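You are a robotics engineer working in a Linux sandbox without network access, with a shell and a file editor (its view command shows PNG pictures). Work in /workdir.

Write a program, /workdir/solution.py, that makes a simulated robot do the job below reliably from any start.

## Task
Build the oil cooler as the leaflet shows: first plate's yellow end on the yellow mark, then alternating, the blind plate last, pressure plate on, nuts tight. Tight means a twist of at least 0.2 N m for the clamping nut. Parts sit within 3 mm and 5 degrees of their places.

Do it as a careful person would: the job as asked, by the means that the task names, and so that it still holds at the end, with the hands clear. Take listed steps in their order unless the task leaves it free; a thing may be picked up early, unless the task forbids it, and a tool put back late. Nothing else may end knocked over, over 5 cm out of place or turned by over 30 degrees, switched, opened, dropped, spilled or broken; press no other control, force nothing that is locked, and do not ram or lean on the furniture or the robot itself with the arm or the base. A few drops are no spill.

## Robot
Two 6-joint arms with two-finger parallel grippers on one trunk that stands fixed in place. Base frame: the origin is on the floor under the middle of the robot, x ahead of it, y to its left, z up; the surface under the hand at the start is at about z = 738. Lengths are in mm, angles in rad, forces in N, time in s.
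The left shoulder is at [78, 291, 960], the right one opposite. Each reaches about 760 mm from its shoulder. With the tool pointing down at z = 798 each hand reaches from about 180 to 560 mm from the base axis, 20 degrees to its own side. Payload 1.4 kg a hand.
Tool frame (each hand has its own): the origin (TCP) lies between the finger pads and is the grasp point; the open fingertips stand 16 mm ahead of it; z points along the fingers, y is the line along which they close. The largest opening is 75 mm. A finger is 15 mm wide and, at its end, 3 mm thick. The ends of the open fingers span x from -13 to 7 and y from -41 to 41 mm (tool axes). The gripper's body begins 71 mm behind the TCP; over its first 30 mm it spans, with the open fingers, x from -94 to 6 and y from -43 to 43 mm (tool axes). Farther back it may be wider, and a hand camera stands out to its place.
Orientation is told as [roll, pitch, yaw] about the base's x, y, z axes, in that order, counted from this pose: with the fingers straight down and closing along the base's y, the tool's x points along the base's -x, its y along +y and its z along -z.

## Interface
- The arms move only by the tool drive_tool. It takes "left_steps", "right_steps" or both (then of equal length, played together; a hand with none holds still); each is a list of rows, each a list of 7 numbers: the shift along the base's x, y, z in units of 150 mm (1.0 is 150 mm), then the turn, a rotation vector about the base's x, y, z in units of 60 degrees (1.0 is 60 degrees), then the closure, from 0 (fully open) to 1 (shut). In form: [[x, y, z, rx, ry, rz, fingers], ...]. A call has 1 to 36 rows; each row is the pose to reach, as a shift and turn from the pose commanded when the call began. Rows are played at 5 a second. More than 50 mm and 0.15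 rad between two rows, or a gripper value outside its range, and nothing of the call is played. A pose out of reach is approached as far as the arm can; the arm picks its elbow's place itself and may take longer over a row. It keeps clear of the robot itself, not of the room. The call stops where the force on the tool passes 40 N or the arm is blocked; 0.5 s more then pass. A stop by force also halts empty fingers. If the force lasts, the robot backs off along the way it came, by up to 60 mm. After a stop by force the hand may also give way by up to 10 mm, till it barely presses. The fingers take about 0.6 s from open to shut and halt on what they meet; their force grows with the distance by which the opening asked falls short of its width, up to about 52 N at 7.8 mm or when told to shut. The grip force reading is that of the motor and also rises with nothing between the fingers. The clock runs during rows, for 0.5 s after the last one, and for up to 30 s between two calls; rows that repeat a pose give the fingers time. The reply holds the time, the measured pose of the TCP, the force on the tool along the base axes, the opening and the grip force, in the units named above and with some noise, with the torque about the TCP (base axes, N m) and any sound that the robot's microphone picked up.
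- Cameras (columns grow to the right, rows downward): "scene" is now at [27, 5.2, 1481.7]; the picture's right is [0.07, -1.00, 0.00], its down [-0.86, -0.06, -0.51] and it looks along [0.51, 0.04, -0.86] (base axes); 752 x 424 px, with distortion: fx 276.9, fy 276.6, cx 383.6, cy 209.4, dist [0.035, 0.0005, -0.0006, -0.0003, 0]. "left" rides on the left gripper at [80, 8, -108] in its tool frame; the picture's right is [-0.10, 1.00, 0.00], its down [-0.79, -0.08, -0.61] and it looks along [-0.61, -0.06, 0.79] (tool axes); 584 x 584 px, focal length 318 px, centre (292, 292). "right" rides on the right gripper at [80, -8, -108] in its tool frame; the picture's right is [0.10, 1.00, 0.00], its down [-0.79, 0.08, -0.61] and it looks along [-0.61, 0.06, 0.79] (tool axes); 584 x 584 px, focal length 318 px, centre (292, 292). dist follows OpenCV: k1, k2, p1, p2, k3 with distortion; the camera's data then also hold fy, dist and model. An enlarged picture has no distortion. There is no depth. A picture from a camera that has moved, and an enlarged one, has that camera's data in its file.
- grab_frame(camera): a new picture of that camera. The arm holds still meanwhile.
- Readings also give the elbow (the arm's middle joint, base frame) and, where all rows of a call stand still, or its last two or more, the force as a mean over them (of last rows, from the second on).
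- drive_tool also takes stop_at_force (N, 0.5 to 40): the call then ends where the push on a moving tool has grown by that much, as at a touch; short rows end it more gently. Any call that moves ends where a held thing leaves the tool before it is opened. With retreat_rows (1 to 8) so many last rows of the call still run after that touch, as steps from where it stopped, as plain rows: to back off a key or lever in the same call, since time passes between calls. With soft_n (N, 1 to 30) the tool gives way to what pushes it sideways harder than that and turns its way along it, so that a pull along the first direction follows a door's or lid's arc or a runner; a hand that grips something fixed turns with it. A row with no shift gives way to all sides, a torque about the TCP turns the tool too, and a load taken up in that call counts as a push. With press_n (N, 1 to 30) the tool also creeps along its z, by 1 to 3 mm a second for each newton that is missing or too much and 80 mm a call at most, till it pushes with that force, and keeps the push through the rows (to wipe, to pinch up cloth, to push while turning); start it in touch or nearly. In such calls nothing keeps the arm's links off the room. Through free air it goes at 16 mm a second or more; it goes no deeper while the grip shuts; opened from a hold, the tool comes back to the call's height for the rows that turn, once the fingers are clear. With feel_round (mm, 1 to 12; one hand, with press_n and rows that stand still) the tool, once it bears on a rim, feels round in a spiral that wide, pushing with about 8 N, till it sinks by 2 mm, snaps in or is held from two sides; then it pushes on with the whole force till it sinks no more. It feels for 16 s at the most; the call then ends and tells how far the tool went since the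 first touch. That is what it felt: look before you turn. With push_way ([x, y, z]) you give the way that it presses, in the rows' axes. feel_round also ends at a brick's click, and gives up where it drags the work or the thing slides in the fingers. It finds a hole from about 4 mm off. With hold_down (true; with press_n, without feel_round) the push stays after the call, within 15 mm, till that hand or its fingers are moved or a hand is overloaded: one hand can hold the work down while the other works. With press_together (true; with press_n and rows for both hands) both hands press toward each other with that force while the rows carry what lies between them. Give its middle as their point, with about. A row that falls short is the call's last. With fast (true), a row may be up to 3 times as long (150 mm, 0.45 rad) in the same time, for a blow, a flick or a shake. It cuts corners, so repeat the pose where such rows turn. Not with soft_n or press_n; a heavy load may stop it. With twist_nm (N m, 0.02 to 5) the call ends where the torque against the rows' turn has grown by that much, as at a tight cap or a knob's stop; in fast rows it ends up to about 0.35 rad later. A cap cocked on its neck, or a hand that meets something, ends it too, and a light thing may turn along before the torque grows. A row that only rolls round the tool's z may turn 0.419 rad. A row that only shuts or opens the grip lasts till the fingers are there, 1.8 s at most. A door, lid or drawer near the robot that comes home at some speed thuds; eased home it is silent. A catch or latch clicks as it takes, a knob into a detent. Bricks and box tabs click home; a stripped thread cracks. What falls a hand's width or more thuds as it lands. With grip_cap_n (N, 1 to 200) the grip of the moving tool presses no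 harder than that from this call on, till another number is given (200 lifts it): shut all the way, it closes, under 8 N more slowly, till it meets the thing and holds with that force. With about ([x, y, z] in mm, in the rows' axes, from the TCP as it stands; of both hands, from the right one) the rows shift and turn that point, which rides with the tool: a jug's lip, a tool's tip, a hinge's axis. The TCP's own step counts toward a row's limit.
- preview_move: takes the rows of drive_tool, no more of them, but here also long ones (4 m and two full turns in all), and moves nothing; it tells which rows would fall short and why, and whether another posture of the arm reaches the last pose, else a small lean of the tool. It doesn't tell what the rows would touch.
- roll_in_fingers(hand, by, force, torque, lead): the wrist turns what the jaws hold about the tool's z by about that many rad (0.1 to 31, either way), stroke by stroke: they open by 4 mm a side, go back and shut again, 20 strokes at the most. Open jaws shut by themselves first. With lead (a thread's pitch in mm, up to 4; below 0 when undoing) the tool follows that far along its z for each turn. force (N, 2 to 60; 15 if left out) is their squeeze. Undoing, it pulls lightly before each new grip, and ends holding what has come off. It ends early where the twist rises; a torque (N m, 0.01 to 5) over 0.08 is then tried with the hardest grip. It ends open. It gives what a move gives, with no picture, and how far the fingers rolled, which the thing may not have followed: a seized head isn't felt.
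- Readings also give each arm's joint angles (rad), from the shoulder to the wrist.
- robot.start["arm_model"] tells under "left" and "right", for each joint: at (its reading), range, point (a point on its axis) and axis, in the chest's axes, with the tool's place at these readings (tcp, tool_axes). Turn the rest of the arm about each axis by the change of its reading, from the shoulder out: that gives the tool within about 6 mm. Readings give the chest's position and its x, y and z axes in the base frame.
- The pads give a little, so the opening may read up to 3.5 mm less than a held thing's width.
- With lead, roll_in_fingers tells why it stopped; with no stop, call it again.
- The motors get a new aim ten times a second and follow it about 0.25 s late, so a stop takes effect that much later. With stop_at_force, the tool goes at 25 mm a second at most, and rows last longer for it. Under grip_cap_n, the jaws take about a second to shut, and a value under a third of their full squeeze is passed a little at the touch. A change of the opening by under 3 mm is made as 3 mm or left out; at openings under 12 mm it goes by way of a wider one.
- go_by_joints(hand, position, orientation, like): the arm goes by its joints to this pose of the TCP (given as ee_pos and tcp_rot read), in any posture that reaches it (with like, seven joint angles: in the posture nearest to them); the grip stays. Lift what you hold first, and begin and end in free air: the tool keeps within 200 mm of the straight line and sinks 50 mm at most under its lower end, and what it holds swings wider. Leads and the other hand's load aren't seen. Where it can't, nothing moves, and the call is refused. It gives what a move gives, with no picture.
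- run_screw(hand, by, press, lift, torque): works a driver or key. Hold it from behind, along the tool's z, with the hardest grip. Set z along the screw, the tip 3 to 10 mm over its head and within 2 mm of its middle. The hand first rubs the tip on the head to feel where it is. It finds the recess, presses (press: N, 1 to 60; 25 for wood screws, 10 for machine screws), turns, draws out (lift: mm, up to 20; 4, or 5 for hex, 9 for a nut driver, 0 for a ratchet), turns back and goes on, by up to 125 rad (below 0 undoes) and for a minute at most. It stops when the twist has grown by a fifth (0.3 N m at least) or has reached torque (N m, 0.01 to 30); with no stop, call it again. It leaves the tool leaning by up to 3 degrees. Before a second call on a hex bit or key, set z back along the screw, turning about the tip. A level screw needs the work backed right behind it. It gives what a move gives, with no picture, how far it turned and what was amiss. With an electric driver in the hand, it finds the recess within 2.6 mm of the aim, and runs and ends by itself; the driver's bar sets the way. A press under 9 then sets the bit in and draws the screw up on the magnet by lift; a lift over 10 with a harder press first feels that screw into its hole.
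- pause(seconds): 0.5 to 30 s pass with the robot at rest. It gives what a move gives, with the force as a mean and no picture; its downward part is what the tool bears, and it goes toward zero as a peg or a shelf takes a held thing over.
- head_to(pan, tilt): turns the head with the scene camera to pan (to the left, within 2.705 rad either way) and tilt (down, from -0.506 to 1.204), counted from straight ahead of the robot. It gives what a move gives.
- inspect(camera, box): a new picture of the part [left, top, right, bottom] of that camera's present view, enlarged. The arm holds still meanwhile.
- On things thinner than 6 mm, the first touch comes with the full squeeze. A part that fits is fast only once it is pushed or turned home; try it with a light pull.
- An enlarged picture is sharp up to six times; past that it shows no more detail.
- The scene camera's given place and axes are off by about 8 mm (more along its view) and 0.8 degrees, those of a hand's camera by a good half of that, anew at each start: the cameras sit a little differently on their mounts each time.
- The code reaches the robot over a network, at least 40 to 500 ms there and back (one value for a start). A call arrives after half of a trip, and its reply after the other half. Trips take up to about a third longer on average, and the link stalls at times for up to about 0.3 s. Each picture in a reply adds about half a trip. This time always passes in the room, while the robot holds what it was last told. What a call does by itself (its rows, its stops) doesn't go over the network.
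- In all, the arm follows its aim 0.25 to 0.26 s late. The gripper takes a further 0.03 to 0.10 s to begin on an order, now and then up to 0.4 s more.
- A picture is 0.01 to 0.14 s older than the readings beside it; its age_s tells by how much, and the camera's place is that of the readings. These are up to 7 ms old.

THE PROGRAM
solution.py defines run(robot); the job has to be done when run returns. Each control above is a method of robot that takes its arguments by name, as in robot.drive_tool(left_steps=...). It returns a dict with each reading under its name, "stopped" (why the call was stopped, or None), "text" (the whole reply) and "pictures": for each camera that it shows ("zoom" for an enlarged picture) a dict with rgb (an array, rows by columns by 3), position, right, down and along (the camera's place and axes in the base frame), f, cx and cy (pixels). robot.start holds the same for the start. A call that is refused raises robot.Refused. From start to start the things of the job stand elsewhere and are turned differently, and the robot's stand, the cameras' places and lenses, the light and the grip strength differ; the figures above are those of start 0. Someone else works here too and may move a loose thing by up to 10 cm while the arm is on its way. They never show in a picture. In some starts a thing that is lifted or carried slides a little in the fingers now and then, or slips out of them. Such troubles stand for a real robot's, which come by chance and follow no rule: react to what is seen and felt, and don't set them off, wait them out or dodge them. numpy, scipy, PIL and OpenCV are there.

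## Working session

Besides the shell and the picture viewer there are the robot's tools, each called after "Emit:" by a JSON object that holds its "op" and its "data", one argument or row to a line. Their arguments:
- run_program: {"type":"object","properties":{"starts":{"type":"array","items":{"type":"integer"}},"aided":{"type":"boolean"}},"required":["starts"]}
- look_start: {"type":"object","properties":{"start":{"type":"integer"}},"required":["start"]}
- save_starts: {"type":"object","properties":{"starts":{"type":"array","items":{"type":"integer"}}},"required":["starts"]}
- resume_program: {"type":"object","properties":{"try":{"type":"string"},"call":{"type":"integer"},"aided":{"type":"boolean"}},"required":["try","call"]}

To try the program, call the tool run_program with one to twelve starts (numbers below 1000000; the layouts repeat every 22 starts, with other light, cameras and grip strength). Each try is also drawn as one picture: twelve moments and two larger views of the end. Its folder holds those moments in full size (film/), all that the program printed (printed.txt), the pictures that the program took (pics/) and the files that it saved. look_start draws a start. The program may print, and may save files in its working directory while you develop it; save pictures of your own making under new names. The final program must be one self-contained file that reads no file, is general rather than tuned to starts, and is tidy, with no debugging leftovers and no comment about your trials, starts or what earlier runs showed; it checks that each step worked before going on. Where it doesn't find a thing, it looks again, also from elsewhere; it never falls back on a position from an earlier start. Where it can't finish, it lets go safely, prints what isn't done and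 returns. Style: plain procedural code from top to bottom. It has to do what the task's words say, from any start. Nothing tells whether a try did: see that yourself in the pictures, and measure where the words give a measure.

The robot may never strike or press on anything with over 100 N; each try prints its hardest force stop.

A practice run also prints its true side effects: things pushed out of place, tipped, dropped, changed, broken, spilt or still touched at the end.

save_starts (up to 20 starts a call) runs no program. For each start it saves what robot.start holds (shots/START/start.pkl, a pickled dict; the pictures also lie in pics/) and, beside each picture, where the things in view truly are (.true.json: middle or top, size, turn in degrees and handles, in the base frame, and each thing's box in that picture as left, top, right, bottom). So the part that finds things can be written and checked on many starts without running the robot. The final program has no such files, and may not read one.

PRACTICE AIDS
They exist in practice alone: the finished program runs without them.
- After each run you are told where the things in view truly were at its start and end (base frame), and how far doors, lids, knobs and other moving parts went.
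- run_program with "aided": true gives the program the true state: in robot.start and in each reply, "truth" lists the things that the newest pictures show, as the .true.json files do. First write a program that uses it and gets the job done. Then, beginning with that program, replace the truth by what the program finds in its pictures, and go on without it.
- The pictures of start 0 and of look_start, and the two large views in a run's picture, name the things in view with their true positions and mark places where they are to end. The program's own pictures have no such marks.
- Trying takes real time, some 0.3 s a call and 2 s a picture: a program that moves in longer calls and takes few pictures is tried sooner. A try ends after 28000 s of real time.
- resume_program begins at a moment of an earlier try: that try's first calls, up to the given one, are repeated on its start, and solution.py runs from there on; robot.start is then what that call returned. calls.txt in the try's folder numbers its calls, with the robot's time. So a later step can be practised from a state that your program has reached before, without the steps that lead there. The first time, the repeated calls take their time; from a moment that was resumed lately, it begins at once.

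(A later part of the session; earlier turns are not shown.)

Emit:
{"op": "run_program", "data": {
  "starts": [5,7,6,9,10,12],
  "aided": true
}}

```text
start 5: the program ran to its end; ended at 2752 s after 1488 calls; force stops 0; side effects: none; picture: runs/029_start5/film.png
truly, at the start (base frame, mm): channel plate middle [375.0, 261.0, 762.0], turned -90.0 degrees; channel plate middle [463.0, 261.0, 762.0], turned -90.0 degrees; channel plate middle [551.0, 261.0, 762.0], turned -90.0 degrees; channel plate middle [639.0, 261.0, 762.0], turned -90.0 degrees; channel plate middle [393.0, -241.0, 762.0], turned -84.0 degrees; channel plate middle [481.0, -231.0, 762.0], turned -84.0 degrees; channel plate middle [568.0, -222.0, 762.0], turned -84.0 degrees; channel plate middle [656.0, -212.0, 762.0], turned -84.0 degrees; blind plate middle [657.0, 43.0, 762.0], turned -92.0 degrees; pressure plate middle [410.0, -1.0, 763.0], turned -84.0 degrees; clamping nut middle [425.0, 398.0, 754.0], turned -89.0 degrees; clamping nut middle [535.0, 411.0, 754.0], turned -70.0 degrees; clamping nut middle [453.0, -398.0, 754.0], turned 126.0 degrees; clamping nut middle [566.0, -414.0, 754.0], turned -78.0 degrees; plate rest middle [525.0, -226.0, 753.0], turned -84.0 degrees; plate rest middle [507.0, 261.0, 753.0], turned -90.0 degrees
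truly, at the end (base frame, mm): channel plate middle [535.0, 17.0, 808.0], turned -86.0 degrees; channel plate middle [535.0, 16.0, 804.0], turned 94.0 degrees; channel plate middle [534.0, 16.0, 800.0], turned -86.0 degrees; channel plate middle [534.0, 17.0, 824.0], turned -86.0 degrees; channel plate middle [535.0, 15.0, 820.0], turned 94.0 degrees; channel plate middle [534.0, 15.0, 812.0], turned 94.0 degrees; channel plate middle [534.0, 16.0, 816.0], turned -86.0 degrees; pressure plate middle [534.0, 15.0, 851.0], turned -86.0 degrees; clamping nut middle [568.0, 70.0, 850.0], turned -175.0 degrees; clamping nut middle [494.0, 65.0, 850.0], turned -174.0 degrees; clamping nut middle [574.0, -34.0, 850.0], turned 129.0 degrees; clamping nut middle [500.0, -38.0, 850.0], turned -96.0 degrees; retaining cap middle [420.0, -618.0, 754.0], turned -86.0 degrees; distance tube middle [508.0, -466.0, 829.0], turned -86.0 degrees; drive shaft middle [512.0, -524.0, 833.0], turned -86.0 degrees; distance tube middle [515.0, -582.0, 829.0], turned -86.0 degrees
Looking again: the nut is not where it was.
Looking again: the base is not seen in its place.
Looking again: the base is not seen in its place.
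Looking again: the base is not seen in its place.
Looking again: the base is not seen in its place.
Looking again: the base is not seen in its place.
Looking again: the base is not seen in its place.
Looking again: the base is not seen in its place.
Looking again: the base is not seen in its place.
Looking again: the base is not seen in its place.
Looking again: the base is not seen in its place.
Stopped: the step failed ten times. Not done: tightening the nuts.

start 7: the program ran to its end; ended at 3177 s after 1527 calls; force stops 0; side effects: none; picture: runs/029_start7/film.png
truly, at the start (base frame, mm): channel plate middle [370.0, 253.0, 747.0], turned -87.0 degrees; channel plate middle [458.0, 258.0, 747.0], turned -87.0 degrees; channel plate middle [546.0, 263.0, 747.0], turned -87.0 degrees; channel plate middle [634.0, 268.0, 747.0], turned -87.0 degrees; channel plate middle [420.0, -246.0, 747.0], turned -86.0 degrees; channel plate middle [507.0, -239.0, 747.0], turned -86.0 degrees; channel plate middle [595.0, -233.0, 747.0], turned -86.0 degrees; channel plate middle [683.0, -226.0, 747.0], turned -86.0 degrees; blind plate middle [658.0, 39.0, 747.0], turned -96.0 degrees; pressure plate middle [405.0, 13.0, 748.0], turned -85.0 degrees; clamping nut middle [343.0, 383.0, 739.0], turned -111.0 degrees; clamping nut middle [511.0, 400.0, 739.0], turned -83.0 degrees; clamping nut middle [410.0, -378.0, 739.0], turned -118.0 degrees; clamping nut middle [465.0, -396.0, 739.0], turned -114.0 degrees; plate rest middle [502.0, 261.0, 738.0], turned -87.0 degrees; plate rest middle [551.0, -236.0, 738.0], turned -86.0 degrees
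truly, at the end (base frame, mm): channel plate middle [538.0, 3.0, 801.0], turned -87.0 degrees; channel plate middle [536.0, 3.0, 789.0], turned 93.0 degrees; channel plate middle [537.0, 3.0, 793.0], turned -87.0 degrees; channel plate middle [537.0, 3.0, 797.0], turned 93.0 degrees; channel plate middle [537.0, 3.0, 785.0], turned -87.0 degrees; channel plate middle [537.0, 2.0, 805.0], turned 93.0 degrees; pressure plate middle [537.0, 2.0, 836.0], turned -87.0 degrees; clamping nut middle [503.0, -51.0, 835.0], turned 142.0 degrees; clamping nut middle [497.0, 52.0, 835.0], turned 159.0 degrees; clamping nut middle [571.0, 56.0, 835.0], turned -1.0 degrees; clamping nut middle [577.0, -47.0, 835.0], turned -76.0 degrees; retaining cap middle [418.0, -630.0, 739.0], turned -87.0 degrees; distance tube middle [507.0, -479.0, 813.0], turned -87.0 degrees; drive shaft middle [510.0, -537.0, 818.0], turned -87.0 degrees; distance tube middle [513.0, -595.0, 813.0], turned -87.0 degrees; filter candle middle [490.0, -678.0, 803.0], turned -87.0 degrees
Looking again: no nut was found that a hand can get at.
Looking again: the nut is not where it was.
Looking again: the right arm was stopped: stopped in row 5 (right hand): the held thing left the tool; the commanded pose is now the measured one.
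Looking again: the fingers did not get down beside the nut.
Looking again: the nut is not where it was.
Looking again: the fingers did not get down beside the nut.
Looking again: the nut is not seen on its stud.

start 6: the program ran to its end; ended at 798 s after 477 calls; force stops 0; side effects: none; picture: runs/029_start6/film.png
truly, at the start (base frame, mm): channel plate middle [356.0, 295.0, 756.0], turned -87.0 degrees; channel plate middle [444.0, 300.0, 756.0], turned -87.0 degrees; channel plate middle [532.0, 304.0, 756.0], turned -87.0 degrees; channel plate middle [620.0, 309.0, 756.0], turned -87.0 degrees; channel plate middle [388.0, -201.0, 756.0], turned -82.0 degrees; channel plate middle [475.0, -189.0, 756.0], turned -82.0 degrees; channel plate middle [562.0, -178.0, 756.0], turned -82.0 degrees; channel plate middle [649.0, -166.0, 756.0], turned -82.0 degrees; blind plate middle [647.0, 70.0, 756.0], turned -96.0 degrees; pressure plate middle [381.0, 42.0, 757.0], turned -86.0 degrees; clamping nut middle [409.0, 437.0, 748.0], turned -80.0 degrees; clamping nut middle [525.0, 436.0, 748.0], turned -77.0 degrees; clamping nut middle [491.0, -353.0, 748.0], turned -70.0 degrees; clamping nut middle [631.0, -357.0, 748.0], turned -163.0 degrees; plate rest middle [519.0, -183.0, 747.0], turned -82.0 degrees; plate rest middle [488.0, 302.0, 747.0], turned -87.0 degrees
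truly, at the end (base frame, mm): channel plate middle [533.0, 46.0, 802.0], turned -88.0 degrees; channel plate middle [532.0, 46.0, 798.0], turned 92.0 degrees; channel plate middle [531.0, 46.0, 794.0], turned -88.0 degrees; channel plate middle [620.0, 309.0, 756.0], turned -87.0 degrees; channel plate middle [388.0, -201.0, 756.0], turned -82.0 degrees; channel plate middle [473.0, -199.0, 756.0], turned -82.0 degrees; channel plate middle [562.0, -178.0, 756.0], turned -82.0 degrees; channel plate middle [649.0, -166.0, 756.0], turned -82.0 degrees; blind plate middle [647.0, 70.0, 756.0], turned -96.0 degrees; pressure plate middle [381.0, 42.0, 757.0], turned -86.0 degrees; clamping nut middle [409.0, 437.0, 748.0], turned -80.0 degrees; clamping nut middle [525.0, 436.0, 748.0], turned -77.0 degrees; clamping nut middle [491.0, -353.0, 748.0], turned -70.0 degrees; clamping nut middle [631.0, -357.0, 748.0], turned -163.0 degrees; retaining cap middle [397.0, -584.0, 748.0], turned -88.0 degrees; distance tube middle [493.0, -551.0, 823.0], turned -88.0 degrees
Looking again: the base is not seen in its place.
Looking again: the base is not seen in its place.
Looking again: the base is not seen in its place.
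Looking again: the base is not seen in its place.
Looking again: the base is not seen in its place.
Looking again: the base is not seen in its place.
Looking again: the base is not seen in its place.
Looking again: the base is not seen in its place.
Looking again: the base is not seen in its place.
Looking again: the base is not seen in its place.
Stopped: the step failed ten times. Not done: channel plate 4, channel plate 5, channel plate 6, channel plate 7, channel plate 8, the blind plate, the pressure plate, nut 1, nut 2, nut 3, nut 4, tightening the nuts.

start 9: the program ran to its end; ended at 1858 s after 1066 calls; force stops 0; side effects: none; picture: runs/029_start9/film.png
truly, at the start (base frame, mm): channel plate middle [368.0, 287.0, 757.0], turned -82.0 degrees; channel plate middle [455.0, 300.0, 757.0], turned -82.0 degrees; channel plate middle [542.0, 313.0, 757.0], turned -82.0 degrees; channel plate middle [629.0, 326.0, 757.0], turned -82.0 degrees; channel plate middle [393.0, -190.0, 757.0], turned -90.0 degrees; channel plate middle [481.0, -190.0, 757.0], turned -90.0 degrees; channel plate middle [569.0, -189.0, 757.0], turned -90.0 degrees; channel plate middle [657.0, -188.0, 757.0], turned -90.0 degrees; blind plate middle [644.0, 70.0, 757.0], turned -73.0 degrees; pressure plate middle [393.0, 43.0, 758.0], turned -89.0 degrees; clamping nut middle [427.0, 425.0, 749.0], turned -91.0 degrees; clamping nut middle [469.0, 455.0, 749.0], turned -89.0 degrees; clamping nut middle [493.0, -326.0, 749.0], turned -66.0 degrees; clamping nut middle [557.0, -348.0, 749.0], turned -70.0 degrees; distance tube middle [504.0, -416.0, 823.0], turned -86.0 degrees; drive shaft middle [509.0, -474.0, 828.0], turned -86.0 degrees
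truly, at the end (base frame, mm): channel plate middle [524.0, 66.0, 803.0], turned -86.0 degrees; channel plate middle [524.0, 67.0, 795.0], turned -86.0 degrees; channel plate middle [524.0, 67.0, 799.0], turned 94.0 degrees; channel plate middle [525.0, 67.0, 811.0], turned -86.0 degrees; channel plate middle [524.0, 65.0, 807.0], turned 94.0 degrees; channel plate middle [524.0, 66.0, 815.0], turned 94.0 degrees; pressure plate middle [524.0, 65.0, 846.0], turned -86.0 degrees; clamping nut middle [557.0, 121.0, 845.0], turned 50.0 degrees; clamping nut middle [484.0, 115.0, 845.0], turned 120.0 degrees; clamping nut middle [565.0, 17.0, 845.0], turned -31.0 degrees; clamping nut middle [492.0, 11.0, 845.0], turned -126.0 degrees; retaining cap middle [419.0, -569.0, 749.0], turned -86.0 degrees; filter candle middle [492.0, -615.0, 813.0], turned -86.0 degrees; distance tube middle [513.0, -531.0, 823.0], turned -86.0 degrees; bronze bush middle [423.0, -699.0, 756.0], turned -86.0 degrees; drive shaft middle [509.0, -474.0, 828.0], turned -86.0 degrees
Looking again: the nut is not where it was.

start 10: the program ran to its end; ended at 1888 s after 1003 calls; force stops 0; side effects: none; picture: runs/029_start10/film.png
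truly, at the start (base frame, mm): channel plate middle [364.0, 341.0, 751.0], turned -83.0 degrees; channel plate middle [451.0, 353.0, 751.0], turned -83.0 degrees; channel plate middle [538.0, 364.0, 751.0], turned -83.0 degrees; channel plate middle [626.0, 375.0, 751.0], turned -83.0 degrees; channel plate middle [380.0, -140.0, 751.0], turned -84.0 degrees; channel plate middle [467.0, -130.0, 751.0], turned -84.0 degrees; channel plate middle [555.0, -120.0, 751.0], turned -84.0 degrees; channel plate middle [642.0, -111.0, 751.0], turned -84.0 degrees; blind plate middle [642.0, 105.0, 751.0], turned -93.0 degrees; pressure plate middle [371.0, 96.0, 752.0], turned -87.0 degrees; clamping nut middle [422.0, 499.0, 743.0], turned -106.0 degrees; clamping nut middle [489.0, 495.0, 743.0], turned -73.0 degrees; clamping nut middle [464.0, -293.0, 743.0], turned -151.0 degrees; clamping nut middle [529.0, -262.0, 743.0], turned -81.0 degrees; drive shaft middle [501.0, -408.0, 822.0], turned -85.0 degrees; distance tube middle [496.0, -351.0, 817.0], turned -85.0 degrees
truly, at the end (base frame, mm): channel plate middle [514.0, 132.0, 789.0], turned -85.0 degrees; channel plate middle [515.0, 131.0, 793.0], turned 95.0 degrees; pressure plate middle [514.0, 130.0, 840.0], turned -85.0 degrees; clamping nut middle [547.0, 186.0, 839.0], turned 46.0 degrees; clamping nut middle [473.0, 180.0, 839.0], turned -178.0 degrees; clamping nut middle [482.0, 77.0, 839.0], turned -116.0 degrees; clamping nut middle [556.0, 83.0, 839.0], turned -61.0 degrees; retaining cap middle [412.0, -504.0, 743.0], turned -85.0 degrees; bronze bush middle [416.0, -634.0, 750.0], turned -85.0 degrees; filter candle middle [485.0, -550.0, 807.0], turned -85.0 degrees; filter candle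 middle [489.0, -606.0, 807.0], turned -85.0 degrees; distance tube middle [506.0, -466.0, 817.0], turned -85.0 degrees; drive shaft middle [501.0, -408.0, 822.0], turned -85.0 degrees; filter candle middle [540.0, -546.0, 807.0], turned -85.0 degrees; distance tube middle [496.0, -351.0, 817.0], turned -85.0 degrees; filter candle middle [545.0, -602.0, 807.0], turned -85.0 degrees

start 12: the program ran to its end; ended at 3113 s after 1432 calls; force stops 0; side effects: none; picture: runs/029_start12/film.png
truly, at the start (base frame, mm): channel plate middle [351.0, 294.0, 754.0], turned -86.0 degrees; channel plate middle [439.0, 300.0, 754.0], turned -86.0 degrees; channel plate middle [527.0, 306.0, 754.0], turned -86.0 degrees; channel plate middle [615.0, 312.0, 754.0], turned -86.0 degrees; channel plate middle [390.0, -173.0, 754.0], turned -94.0 degrees; channel plate middle [478.0, -180.0, 754.0], turned -94.0 degrees; channel plate middle [566.0, -187.0, 754.0], turned -94.0 degrees; channel plate middle [653.0, -193.0, 754.0], turned -94.0 degrees; blind plate middle [644.0, 65.0, 754.0], turned -82.0 degrees; pressure plate middle [377.0, 53.0, 755.0], turned -91.0 degrees; clamping nut middle [445.0, 446.0, 746.0], turned 69.0 degrees; clamping nut middle [546.0, 462.0, 746.0], turned -102.0 degrees; clamping nut middle [412.0, -314.0, 746.0], turned 178.0 degrees; clamping nut middle [682.0, -325.0, 746.0], turned -97.0 degrees; distance tube middle [481.0, -414.0, 820.0], turned -88.0 degrees; drive shaft middle [483.0, -472.0, 824.0], turned -88.0 degrees
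truly, at the end (base frame, mm): channel plate middle [524.0, 67.0, 800.0], turned -89.0 degrees; channel plate middle [524.0, 68.0, 796.0], turned 92.0 degrees; channel plate middle [525.0, 67.0, 792.0], turned -89.0 degrees; channel plate middle [525.0, 67.0, 816.0], turned -88.0 degrees; channel plate middle [526.0, 67.0, 804.0], turned 92.0 degrees; channel plate middle [525.0, 66.0, 808.0], turned -89.0 degrees; channel plate middle [526.0, 66.0, 812.0], turned 91.0 degrees; pressure plate middle [525.0, 68.0, 843.0], turned -89.0 degrees; clamping nut middle [487.0, 118.0, 842.0], turned -72.0 degrees; clamping nut middle [563.0, 16.0, 843.0], turned -50.0 degrees; clamping nut middle [435.0, -183.0, 746.0], turned 96.0 degrees; clamping nut middle [489.0, 14.0, 844.0], turned -169.0 degrees; retaining cap middle [389.0, -562.0, 745.0], turned -88.0 degrees; filter candle middle [459.0, -612.0, 809.0], turned -88.0 degrees; distance tube middle [485.0, -530.0, 820.0], turned -88.0 degrees; drive shaft middle [483.0, -472.0, 824.0], turned -88.0 degrees
Looking again: the fingers did not get down beside the plate.
Looking again: the left arm was stopped: stopped in row 3 (left hand): the held thing left the tool; the commanded pose is now the measured one.
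Looking again: the base is not seen in its place.
Looking again: the base is not seen in its place.
Looking again: the base is not seen in its place.
Looking again: the base is not seen in its place.
Looking again: the base is not seen in its place.
Looking again: the nut is not seen on its stud.
Looking again: the base is not seen in its place.
Looking again: the nut is not seen on its stud.
Looking again: the nut is not seen on its stud.
Looking again: the nut is not seen on its stud.
Looking again: the base is not seen in its place.
Looking again: the nut is not seen on its stud.
Looking again: the nut is not seen on its stud.
Stopped: the step failed ten times. Not done: nut 3, nut 4, tightening the nuts.
```

```bash
cd /workdir && ls && ls src dev && wc -l src/* && cat build.sh && cat src/a_geometry.py src/b_vision.py
```

```text
build.sh
dev
pics
runs
shots
solution.py
src
start0
dev:
a.png
all.png
b.png
c.png
cl.py
clutter.png
e1.py
e10.py
e11.py
e12.py
e2.py
e3.py
e4.py
e5.py
e6.py
e7.py
e8.py
e9.py
ear.sh
ed.py
exp1.py
exp2.py
exp3.py
exp4.py
exp5.py
geo.pkl
geo.py
h.py
k.py
kin.py
n.sh
rep.py
show.py
slips.py
src_before_nuts
st.py
sum.sh
t1.pkl
t1.py
t10.py
t11.py
t12.py
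t13.py
t14.py
t15.py
t16.py
t17.py
t18.py
t19.py
t2.pkl
t2.py
t20.py
t21.py
t22.py
t23.py
t24.py
t25.py
t26.py
t27.py
t28.py
t29.py
t3.py
t30.py
t31.py
t32.py
t4.py
t5.pkl
t5.py
t6.py
t7.pkl
t7.py
t8.py
t9.pkl
t9.py
tr.py
u.py
v.py
w.py

src:
a_geometry.py
b_vision.py
c_motion.py
d_looking.py
e_planning.py
f_handling.py
g_nuts.py
h_job.py
z_debug.py
  143 src/a_geometry.py
  321 src/b_vision.py
  173 src/c_motion.py
  222 src/d_looking.py
  192 src/e_planning.py
  195 src/f_handling.py
  143 src/g_nuts.py
   97 src/h_job.py
   47 src/z_debug.py
 1533 total
#!/bin/bash
# build.sh [experiment.py] : development build;  build.sh final : clean build
cd /workdir/src
if [ "$1" = final ]; then cat [a-y]_*.py | grep -v '#dbg$' > ../solution.py
else cat [a-y]_*.py $1 z_debug.py > ../solution.py; fi
python -m py_compile ../solution.py; rm -rf ../__pycache__
"""Builds the plate oil cooler: eight channel plates, the blind plate, the pressure plate and four nuts.

Lengths are in mm and poses are 4 x 4 matrices. A part's frame lies in the middle of its top face, with x toward its
yellow end and z up. The arms are first calibrated against the cooler's base; after that every part is found with the
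head camera, measured again with the hand camera, and checked once it has been put in place.
"""
import contextlib
import functools
import itertools

import cv2
import numpy as np
from numpy.linalg import inv, norm
from scipy.optimize import least_squares
from scipy.spatial.transform import Rotation

SIDE = {"left": 1.0, "right": -1.0}
OTHER = {"left": "right", "right": "left"}
DOWN = np.diag([-1.0, 1.0, -1.0])
DEG = np.pi / 180
TIP = 12.3                  # fingertips ahead of the TCP
BASE_HEIGHT = 52.0          # top of the cooler's base over the table
RAIL_HEIGHT = 14.0
PLATE_ON_RAILS = 16.0       # top of a plate's sheet over the table
PLATE_STEP = 4.0
COVER_THICKNESS = 8.0
NUT_HEIGHT = 16.0
KNURL_HEIGHT = 12.0         # the nut's wide upper part; a narrower collar is under it
KNURL_RADIUS = 12.8
COLLAR_RADIUS = 9.2
COVER_TOP = 9 * PLATE_STEP + COVER_THICKNESS
PIN_HEIGHT = 64.0
STUD_HEIGHT = 57.2
PINS = [(89.0, 0.0), (-89.0, 0.0)]
STUDS = [(52.0, 37.0), (-52.0, -37.0), (-52.0, 37.0), (52.0, -37.0)]
BODIES = {"plate": [((-95, -29, -2), (95, 29, 2))],       # the boxes that a part fills, by two corners each
          "cover": [((-107, -48, -COVER_THICKNESS), (107, 48, 0)), ((-20, -7, 0), (20, 7, 26))],
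          "nut": [((-12, -12, -NUT_HEIGHT), (12, 12, 0))]}

world = {}                  # the robot, the base's pose, the head camera's correction, the parts seen last
arms = {}                   # for each hand: its readings, its commanded pose and its calibration


# ---------------------------------------------------------------- geometry

def rot(vector):
    return cv2.Rodrigues(np.array(vector, float))[0]


def rotvec(R):
    return Rotation.from_matrix(R).as_rotvec()


def rx(angle):
    return rot([angle, 0, 0])


def ry(angle):
    return rot([0, angle, 0])


def rz(angle):
    return rot([0, 0, angle])


def pose(place=(0, 0, 0), R=np.eye(3)):
    T = np.eye(4)
    T[:3, :3], T[:3, 3] = R, place
    return T


def raised(T, height):
    return pose([0, 0, height]) @ T


def heading(T):
    return np.arctan2(T[1, 0], T[0, 0])


def levelled(T):
    return pose(T[:3, 3], rz(heading(T)))


def apply(T, points):
    return np.asarray(points, float) @ T[:3, :3].T + T[:3, 3]


def nudge(T, change):
    return T @ pose(change[:3], rot(change[3:]))


def gap(A, B):
    """The shift and turn that lead from A to B, in A's axes."""
    D = inv(A) @ B
    return np.r_[D[:3, 3], rotvec(D[:3, :3])]


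def tilt_of(T):
    return np.arccos(np.clip(T[2, 2], -1, 1))


def resting_nut(spot, R):
    """The pose of a nut with the axes R that touches the floor, with the middle of its knurl over a spot there."""
    rims = [(KNURL_RADIUS, 0), (KNURL_RADIUS, KNURL_HEIGHT), (COLLAR_RADIUS, NUT_HEIGHT)]
    height = max(radius * np.sin(tilt_of(R)) + depth * R[2, 2] for radius, depth in rims)
    return pose(np.add(spot, [*R[:2, 2] * KNURL_HEIGHT / 2, height]), R)


def unit(vectors):
    return vectors / (norm(vectors, axis=-1, keepdims=True) + 1e-12)


def forward(hand, q):
    """The tool's pose for six joint angles."""
    s, forearm = SIDE[hand], 1.811 - q[1] - q[2]
    pitch = ry(q[1] + q[2] + q[3] - np.pi)
    R = pitch @ rx(s * (q[4] - np.pi / 2)) @ rz(s * q[5]) @ DOWN
    wrist = [20 + 264 * np.sin(q[1]) + 252.2 * np.cos(forearm), 0, 264 * np.cos(q[1]) + 252.2 * np.sin(forearm)]
    return pose([60, 300 * s, 960], rz(-s * q[0])) @ pose(wrist - 74 * pitch[:, 2] + R @ [44, 0, 166.3], R)


def inverse(hand, T):
    """The joint angles for a pose of the tool, and how many mm the arm could stretch further."""
    s, R = SIDE[hand], T[:3, :3]
    wrist = T[:3, 3] - R @ [44, 0, 166.3] - [60, 300 * s, 960]
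    azimuth = np.arctan2(wrist[1], wrist[0])
    M = rz(-azimuth) @ R @ DOWN
    pitch, lean, roll = np.arctan2(M[0, 2], M[2, 2]), -np.arcsin(M[1, 2]), np.arctan2(M[1, 0], M[1, 1])
    out, up = np.hypot(wrist[0], wrist[1]) - 20 + 74 * np.sin(pitch), wrist[2] + 74 * np.cos(pitch)
    span = np.hypot(out, up)
    bend = np.arccos(np.clip((span ** 2 - 264 ** 2 - 252.2 ** 2) / (2 * 264 * 252.2), -1, 1))
    rise = np.arctan2(up, out) + np.arctan2(252.2 * np.sin(bend), 264 + 252.2 * np.cos(bend))
    shoulder, elbow = np.pi / 2 - rise, 1.811 - np.pi / 2 + bend
    q = [-s * azimuth, shoulder, elbow, pitch + np.pi - shoulder - elbow, np.pi / 2 + s * lean, s * roll]
    return np.array(q), 516.2 - span


def spare_reach(hand, T):
    """How far a pose lies within the arm's stretch and the wrist's limits; below zero it is out of reach."""
    q, stretch = inverse(hand, T)
    q = q - arms[hand]["offsets"]
    return min(stretch - 5, 200 * (1.48 - abs(q[3])), 200 * (2.02 - abs(q[5])))


# ---------------------------------------------------------------- edge models of the parts

BLUE, YELLOW, LINE, DARK, ANY = range(5)    # what lies on the inner side of an edge


def stroke(points, kind, z=0.0, wall=0, step=4.0):
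    """Samples along a polyline with its inside on the left: place, direction, kind, whether a wall drops from it."""
    points = np.array([list(p) + [z] * (3 - len(p)) for p in points], float)
    rows = []
    for a, b in zip(points[:-1], points[1:]):
        n = max(1, int(norm(b - a) / step))
        rows += [[*(a + (b - a) * (i + 0.5) / n), *unit(b - a), kind, wall] for i in range(n)]
    return np.array(rows)


def circle(x, y, z, radius, kind, n=12, way=1, wall=0):
    angles = np.arange(n) * 2 * np.pi / n
    return np.array([[x + radius * c, y + radius * s, z, -s * way, c * way, 0, kind, wall]
                     for c, s in zip(np.cos(angles), np.sin(angles))])


def shape(edges, posts=(), block=None):
    """A model: edge samples, upright cylinders (x, y, radius, from, to) and the corner of a block that hides them."""
    return dict(edges=np.vstack(edges), posts=posts, block=block)


def base_shape(top=None, with_top=True):
    """The cooler's base. A top part, given as (kind, pose), hides what is under it and may lend its own edges."""
    edges = [stroke([(84, 50), (-105, 50), (-110, 45), (-110, -45), (-105, -50), (84, -50)], BLUE, wall=1, step=5),
             stroke([(84, -50), (84, 50)], BLUE),
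             stroke([(84, -50), (110, -50), (110, 50), (84, 50)], YELLOW, wall=1)]
    edges += [circle(x, y, PIN_HEIGHT, 1.5, ANY, 6) for x, y in PINS]
    edges += [circle(x, y, STUD_HEIGHT, 2.15, ANY, 6) for x, y in STUDS]
    posts = [(x, y, 4.4, 20, 50) for x, y in PINS] + [(x, y, 4.0, 25, 50) for x, y in STUDS]
    if top is None:
        return shape(edges + [circle(x, y, 0, 7.2, BLUE, 10, -1) for x in (67, -67) for y in (14.5, -14.5)], posts)
    kind, T = top
    if with_top:
        own = SHAPES[kind]["edges"]
        edges.append(np.c_[apply(T, own[:, :3]), own[:, 3:6] @ T[:3, :3].T, own[:, 6:]])
    return shape(edges, posts, (*BODIES[kind][0][1][:2], T[2, 3] - 1.5))


def plate_shape():
    gasket = [(0, -26), (53.3, -26), (53.3, -8), (60.3, -1), (79.5, 6), (79.5, 20), (74, 26), (0, 26)]
    end = [(78, -29), (91, -29), (95, -25), (95, -5.4), (83.6, -5.4), (83.6, 5.4), (95, 5.4), (95, 25), (91, 29),
           (78, 29)]
    return shape([stroke(gasket, LINE, 0.8), stroke([(-x, y) for x, y in gasket], LINE, 0.8),
                  circle(67, -14.5, 0.8, 9.7, LINE, 16), circle(-67, -14.5, 0.8, 9.7, LINE, 16),
                  stroke([(56, 24), (56, -3)], YELLOW), stroke([(56, -29)] + end + [(56, 29)], YELLOW, wall=1),
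                  stroke([(-x, -y) for x, y in end], ANY, wall=1)])


def cover_shape():
    rim = [(-103, -48), (103, -48), (107, -44), (107, 44), (103, 48)]
    edges = [stroke([(s * x, s * y) for x, y in rim], BLUE, wall=1, step=5) for s in (1, -1)]
    edges += [circle(x, y, 0, 4.85, BLUE, way=-1) for x, y in PINS]
    edges += [circle(x, y, 0, 4.4, BLUE, way=-1) for x, y in STUDS]
    return shape(edges)


def nut_shape(pic, T):
    """A nut at T as this picture shows it: the outlines of its knurl and collar, and the face that is in view."""
    eye, edges = apply(inv(T), pic["pose"][:3, 3]), []
    for radius, end in ((KNURL_RADIUS, 0), (COLLAR_RADIUS, -NUT_HEIGHT)):
        rims = np.vstack([circle(0, 0, z, radius, ANY, int(3 * radius))[:, :3] for z in (end, -KNURL_HEIGHT)])
        hull = cv2.convexHull(np.float32(project(pic, T, rims)), returnPoints=False).ravel()
        edges.append(stroke(rims[np.r_[hull, hull[0]]], ANY, step=2))
    if eye[2] > -KNURL_HEIGHT:
        collar = edges[1][:, :3]
        passing = collar - (eye - collar) * (KNURL_HEIGHT + collar[:, 2:]) / (eye - collar)[:, 2:]
        edges[1] = edges[1][norm(passing[:, :2], axis=1) > KNURL_RADIUS + 2]
    if abs(unit(eye)[2]) > 0.2:
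        way, face, mouth = (1, 0, 0) if eye[2] > 0 else (-1, -KNURL_HEIGHT, 1 - NUT_HEIGHT)
        rim = circle(0, 0, face, KNURL_RADIUS, ANY, 38)
        edges += [rim[rim[:, :2] @ unit(eye[:2]) > 2], circle(0, 0, mouth, 4.2, DARK, 24, way)]
    return shape(edges)


def finger_shape(opening):
    """The outline of both fingers as their own camera sees it, in the tool's frame."""
    rim = [(-32, 0, -24), (-26, 0, -14), (-19, 0, -4), (-11, 0, 6), (-4, 0, TIP), (6, 0, TIP), (6, 1.7, TIP),
           (6, 6, -14), (6, 17.5, -44)]
    return shape([stroke([(x, s * (opening / 2 + y), z) for x, y, z in rim][::-s], DARK, step=1.5) for s in (1, -1)])


SHAPES = {"plate": plate_shape(), "cover": cover_shape(), "bore": shape([circle(0, 0, 0, 4.3, DARK, 48)])}


# ---------------------------------------------------------------- fitting models to pictures

def pixels(pic, points):
    """Where points, given in the camera's frame, lie in the picture."""
    return points[..., :2] / np.maximum(points[..., 2:], 1.0) * pic["f"] + [pic["cx"] - 0.5, pic["cy"] - 0.5]


def project(pic, T, points):
    return pixels(pic, apply(inv(pic["pose"]) @ T, points))


def sample(image, at):
    at = at.astype(np.float32)
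    return cv2.remap(image, at[..., 0], at[..., 1], cv2.INTER_LINEAR, borderMode=cv2.BORDER_REPLICATE)


def camera_pose(picture):
    axes = np.stack([picture["right"], picture["down"], picture["along"]], 1)
    return pose(picture["position"], Rotation.from_matrix(axes).as_matrix())


def prepare(picture, T):
    """A picture taken from the pose T, with a mask of the pixels that can be used."""
    free = np.zeros(picture["rgb"].shape[:2], np.uint8)
    free[2:-2, 2:-2] = 1
    return dict(picture, pose=T, free=free, image=cv2.GaussianBlur(picture["rgb"].astype(np.float32), (0, 0), 0.6))


def mask_out(pic, T, corners):
    """The picture without what a convex body at T hides."""
    hull = cv2.convexHull(np.clip(project(pic, T, corners), -5000, 5000).round().astype(np.int32))
    free = cv2.fillConvexPoly(pic["free"].copy(), hull, 0)
    return dict(pic, free=cv2.polylines(free, [hull], True, 0, 6))


def mask_gripper(pic, tool, opening):
    for s in (1, -1):
        for part in ([(6, 0, TIP), (6, 2, TIP), (-5, 0, TIP), (-12, 0, 6), (6, 6, -14), (-27, 0, -14)],
                     [(6, 6, -14), (6, 0, -14), (-27, 0, -14), (6, 27, -56), (6, 0, -56), (-60, 0, -50)]):
            pic = mask_out(pic, tool, [(x, s * (opening / 2 + y), z) for x, y, z in part])
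    return mask_out(pic, tool, list(itertools.product((10, -94), (-68, 68), (-54, -110))))


def visible_edges(model, eye):
    rows = [model["edges"]]
    for x, y, radius, low, high in model["posts"]:
        side = unit(np.array([y - eye[1], eye[0] - x])) * radius
        rows += [stroke([(*c, low), (*c, high)], ANY, step=5) for c in ((x, y) + side, (x, y) - side)]
    edges = np.vstack(rows)
    if model["block"] is None:
        return edges
    ray = unit(eye - edges[:, :3]) + 1e-9
    near, far = np.sort([(s * np.array(model["block"]) - edges[:, :3]) / ray for s in (1, -1)], axis=0)
    return edges[far.min(1) < np.maximum(near.max(1), 0)]


def match(pic, model, T, reach):
    """For the samples of a model at T (camera frame): place, normal, nearest fitting edge pixel and its weight."""
    eye = inv(T)[:3, 3]
    edges = visible_edges(model, eye)
    at = pixels(pic, apply(T, edges[:, :3]))
    seen = sample(pic["free"], at[None])[0] > 0
    if seen.sum() < max(20, 0.2 * len(edges)):
        return None
    edges, at = edges[seen], at[seen]
    points, way, kind = edges[:, :3], edges[:, 3:6], edges[:, 6]
    outward = np.cross(way, [0, 0, 1.0])
    along = pixels(pic, apply(T, points + way)) - at
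    normal = unit(along)[:, ::-1] * [-1, 1]
    width = np.abs(np.sum((pixels(pic, apply(T, points + outward)) - at) * normal, 1))
    across = np.where(kind == LINE, np.maximum(1.7 * width + 0.3, 1.3), 1.0)[:, None, None] * normal[:, None]
    steps = np.arange(-reach - 0.5, reach + 0.6, 0.5)
    line = at[:, None] + steps[:, None] * normal[:, None]
    inner, middle, outer = [sum(sample(pic["image"], line + k * across + j * along[:, None]) for j in (-0.7, 0, 0.7)) / 3
                            for k in (-1, 0, 1)]
    change = inner - outer
    bluer = change[..., 2] - change[..., 0]
    walled = ((edges[:, 7] > 0) & (np.sum(outward * unit(eye - points), 1) > 0.08))[:, None]
    contrast = np.choose(kind.astype(int)[:, None], [
        np.where(walled, change[..., 2], bluer), np.where(walled, change[..., 0], -bluer),
        np.minimum(inner.max(2), outer.max(2)) - middle.max(2), -change.mean(2), norm(change, axis=2) / 1.7])
    contrast = contrast / (middle.mean((1, 2))[:, None] + 15)
    a, b, c = contrast[:, :-2], contrast[:, 1:-1], contrast[:, 2:]
    merit = np.where((b >= a) & (b > c) & (b > 0.04), b / (np.abs(b) + 0.3), 0) * np.exp(-(steps[1:-1] / reach) ** 2)
    best = np.arange(len(edges)), merit.argmax(1)
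    a, b, c, found = a[best], b[best], c[best], merit[best] > 0
    offset = steps[1:-1][best[1]] + np.where(found, 0.25 * (c - a) / np.maximum(2 * b - a - c, 1e-6), 0)
    return points, normal, at + normal * offset[:, None], found * np.clip(b / 0.15, 0, 1)


def fit(pic, model, guess, slack, reaches=(12, 8, 5, 3, 2, 2)):
    """Pulls a model from its guessed pose onto the picture's edges; gives its pose and the share of edges found."""
    first = T = inv(pic["pose"]) @ guess
    prior = np.diag(1 / np.square(slack))
    for reach in reaches:
        matched = match(pic, model, T, reach)
        if matched is None:
            return guess, 0.0
        points, normal, found, weight = matched
        for _ in range(4):
            P = apply(T, points)
            miss = np.sum((found - pixels(pic, P)) * normal, 1)
            slope = np.c_[normal, -np.sum(normal * P[:, :2], 1) / P[:, 2]] * pic["f"] / P[:, 2:] @ T[:3, :3]
            J = np.c_[slope, np.cross(points, slope)]
            w = weight / (1 + (miss / (0.35 * reach)) ** 2) ** 2 / (0.5 * reach) ** 2
            T = nudge(T, np.linalg.solve(J.T @ (J * w[:, None]) + prior, J.T @ (w * miss) + prior @ gap(T, first)))
    return pic["pose"] @ T, float(np.mean(weight * (np.abs(miss) < 0.5 * reaches[-1])))


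def best_fit(pic, model, guesses, slack, reaches=(12, 8, 5, 3, 2, 2)):
    """The best of the fits from several guesses; it stops at the first one that is beyond doubt."""
    best = None, -1.0
    for guess in guesses:
        best = max(best, fit(pic, model, guess, slack, reaches), key=lambda result: result[1])
        if best[1] > 0.85:
            break
    return best


def along_sight(pic, T, height):
    """T moved along the line of sight until it lies that much higher."""
    sight = pic["pose"][:3, 3] - T[:3, 3]
    return pose(sight * height / sight[2]) @ T


def from_above(pic, T, half, scale):
    """The picture laid onto the plane z = 0 of T, rows along y and columns along x, and which of it is in view."""
    x, y = np.meshgrid(*[np.arange(-int(h / scale), int(h / scale) + 1) * scale for h in half])
    at = project(pic, T, np.dstack([x, y, 0 * x]))
    blur = 0.4 * scale * pic["f"] / norm(T[:3, 3] - pic["pose"][:3, 3])
    return sample(cv2.GaussianBlur(pic["image"], (0, 0), blur), at), sample(pic["free"], at)


def peaks(score, scale, count, apart):
    """The highest separate cells of a map from above, and their shifts from its middle."""
    score, found = score.astype(np.float32), []
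    while len(found) < count and score.max() > 0:
        row, col = np.unravel_index(score.argmax(), score.shape)
        found.append(((row, col), [(col - score.shape[1] // 2) * scale, (row - score.shape[0] // 2) * scale, 0]))
        cv2.circle(score, (int(col), int(row)), int(apart / scale), 0, -1)
    return found


def search(pic, model, T, radius, turns, count=1, scale=1.5):
    """The likeliest poses of a flat part in the plane of T, within radius (x, y) of it and at the given turns."""
    size = int(125 / scale)
    top, free = from_above(pic, T, np.add(radius, 125), scale)
    level = cv2.GaussianBlur(top.mean(2), (0, 0), 5) + 15
    gy, gx = np.gradient(cv2.GaussianBlur(top[..., 2] - top[..., 0], (0, 0), 0.7)) / level
    strength = np.hypot(gx, gy) + 0.1
    line = cv2.morphologyEx(top.max(2), cv2.MORPH_BLACKHAT, np.ones((5, 5))) / level
    line = line / (line + 0.3)
    maps = [cv2.GaussianBlur((m * free).astype(np.float32), (0, 0), 1.3)
            for m in (gx / strength, gy / strength, 2 * (line - cv2.GaussianBlur(line, (0, 0), 4)))]
    edges = model["edges"][model["edges"][:, 6] != ANY]
    sign = (edges[:, 6] == BLUE) * 1.0 - (edges[:, 6] == YELLOW)
    scores = []
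    for turn in turns:
        points, way = edges[:, :3] @ rz(turn).T, edges[:, 3:6] @ rz(turn).T
        cells = tuple(np.round(points[:, 1::-1] / scale).astype(int).T + size)
        total = 0
        for image, weight in zip(maps, (-way[:, 1] * sign, way[:, 0] * sign, edges[:, 6] == LINE)):
            if weight.any():
                stamp = np.zeros((2 * size + 1, 2 * size + 1), np.float32)
                np.add.at(stamp, cells, weight)
                total = total + cv2.matchTemplate(image, stamp, cv2.TM_CCORR)
        scores.append(total)
    which = np.argmax(scores, 0)
    return [T @ pose(shift, rz(turns[which[cell]])) for cell, shift in peaks(np.max(scores, 0), scale, count, 30)]


def search_bores(pic, T, radius, count):
    """Places in the plane of T where an even, brass-coloured ring surrounds a black hole."""
    top, free = from_above(pic, T, np.add(radius, 12), 1.0)
    distance = np.hypot(*np.mgrid[-12:13, -12:13])

    def mean(image, low, high):
        band = ((distance >= low) & (distance <= high)).astype(np.float32)
        return cv2.filter2D(image, -1, band / band.sum())

    ring = mean(top, 6.5, 10.5)
    spread = np.sqrt(np.maximum(mean(top ** 2, 6.5, 10.5) - ring ** 2, 0).sum(2))
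    score = 0.7 - (mean(top[..., 0], 0, 2.5) + 1.5 * spread + 3) / (ring[..., 0] + 3)
    score *= (ring[..., 2] < 0.75 * ring[..., 0]) & (mean(free.astype(np.float32), 0, 10.5) > 0.9)
    return [T @ pose(shift) for _, shift in peaks(score, 1.0, count, 20)]


def search_brass(pic, T, radius, count):
    """Places in the plane of T of patches as small as a nut that are more strongly coloured than their surroundings."""
    size = KNURL_RADIUS * pic["f"] / norm(T[:3, 3] - pic["pose"][:3, 3])
    red, _, blue = cv2.split(cv2.GaussianBlur(pic["image"], (0, 0), 0.1 * size))
    patches = cv2.morphologyEx((red - blue) / (red + blue + 10), cv2.MORPH_TOPHAT, np.ones((int(3 * size),) * 2))
    score, free = from_above(dict(pic, image=cv2.GaussianBlur(patches, (0, 0), 0.55 * size)), T, radius, 1.0)
    summits = score == cv2.dilate(score, np.ones((9, 9)))
    return [T @ pose(shift) for _, shift in peaks((score - 0.03) * summits * free, 1.0, count, 15)]


def find_nut(pic, around, radius):
    """A nut that lies as the pose `around` does, within a radius of it: its pose and the quality of the fit."""
    if "slopes" not in pic:
        gy, gx = np.gradient(np.log(pic["image"] + 15), axis=(0, 1))
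        slopes = ((gx + 1j * gy) ** 2).sum(2) / ((gx ** 2 + gy ** 2).sum(2) + 0.01) * pic["free"]
        pic["slopes"] = cv2.GaussianBlur(np.dstack([slopes.real, slopes.imag]), (0, 0), 1.0)
    edges, steps = nut_shape(pic, around)["edges"], np.arange(-radius, radius + 0.1, 0.8)
    shifts = np.array(list(itertools.product(steps, steps, (0,))))
    c, s = unit(project(pic, around, edges[:, :3] + edges[:, 3:6]) - project(pic, around, edges[:, :3])).T
    slopes = sample(pic["slopes"], project(pic, pose(), apply(around, edges[:, :3]) + shifts[:, None]))
    T = pose(shifts[np.argmax(slopes[..., 0] @ (s * s - c * c) - slopes[..., 1] @ (2 * c * s))]) @ around
    slack = [10, 10, 2] + [0.01] * 3 if abs(around[2, 2]) > 0.99 else [3] * 3 + [0.2] * 3
    for reaches in ((4, 3), (3, 2, 2)):
        T, quality = fit(pic, nut_shape(pic, T), T, slack, reaches)
    return T, quality


def is_blind(pic, T):
    """Whether the plate at T lacks the ports that a channel plate has inside its gasket."""
    port, slack = shape([circle(0, 0, 0, 7.2, ANY, 24)]), (0.7, 0.7, 0.1, 0.001, 0.001, 0.001)
    return all(fit(pic, port, T @ pose([x, 14.5, 0]), slack, (3, 2, 2))[1] < 0.6 for x in (67, -67))


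def find_lying(pic, kind, around, radius, turns, count):
    """Plates or covers near the plane of the pose `around`, as (pose, quality)."""
    model, found = SHAPES[kind], []
    for T in search(pic, model, around, radius, turns, count):
        guesses = [along_sight(pic, T, height) for height in (0, 4, -4, -14)]
        flat = best_fit(pic, model, guesses, (20, 20, 6, 0.008, 0.008, 0.1), (8, 5, 3, 2, 2))
        guesses = [flat[0]] + [T @ pose(R=ry(slope)) for slope in (0, 0.15, -0.15)] if flat[1] < 0.85 else []
        leaning = best_fit(pic, model, guesses, (20, 20, 15, 0.2, 0.2, 0.1), (12, 8, 8, 5, 3, 2, 2))
        found.append(leaning if leaning[1] > flat[1] + 0.07 else flat)
    return found
```

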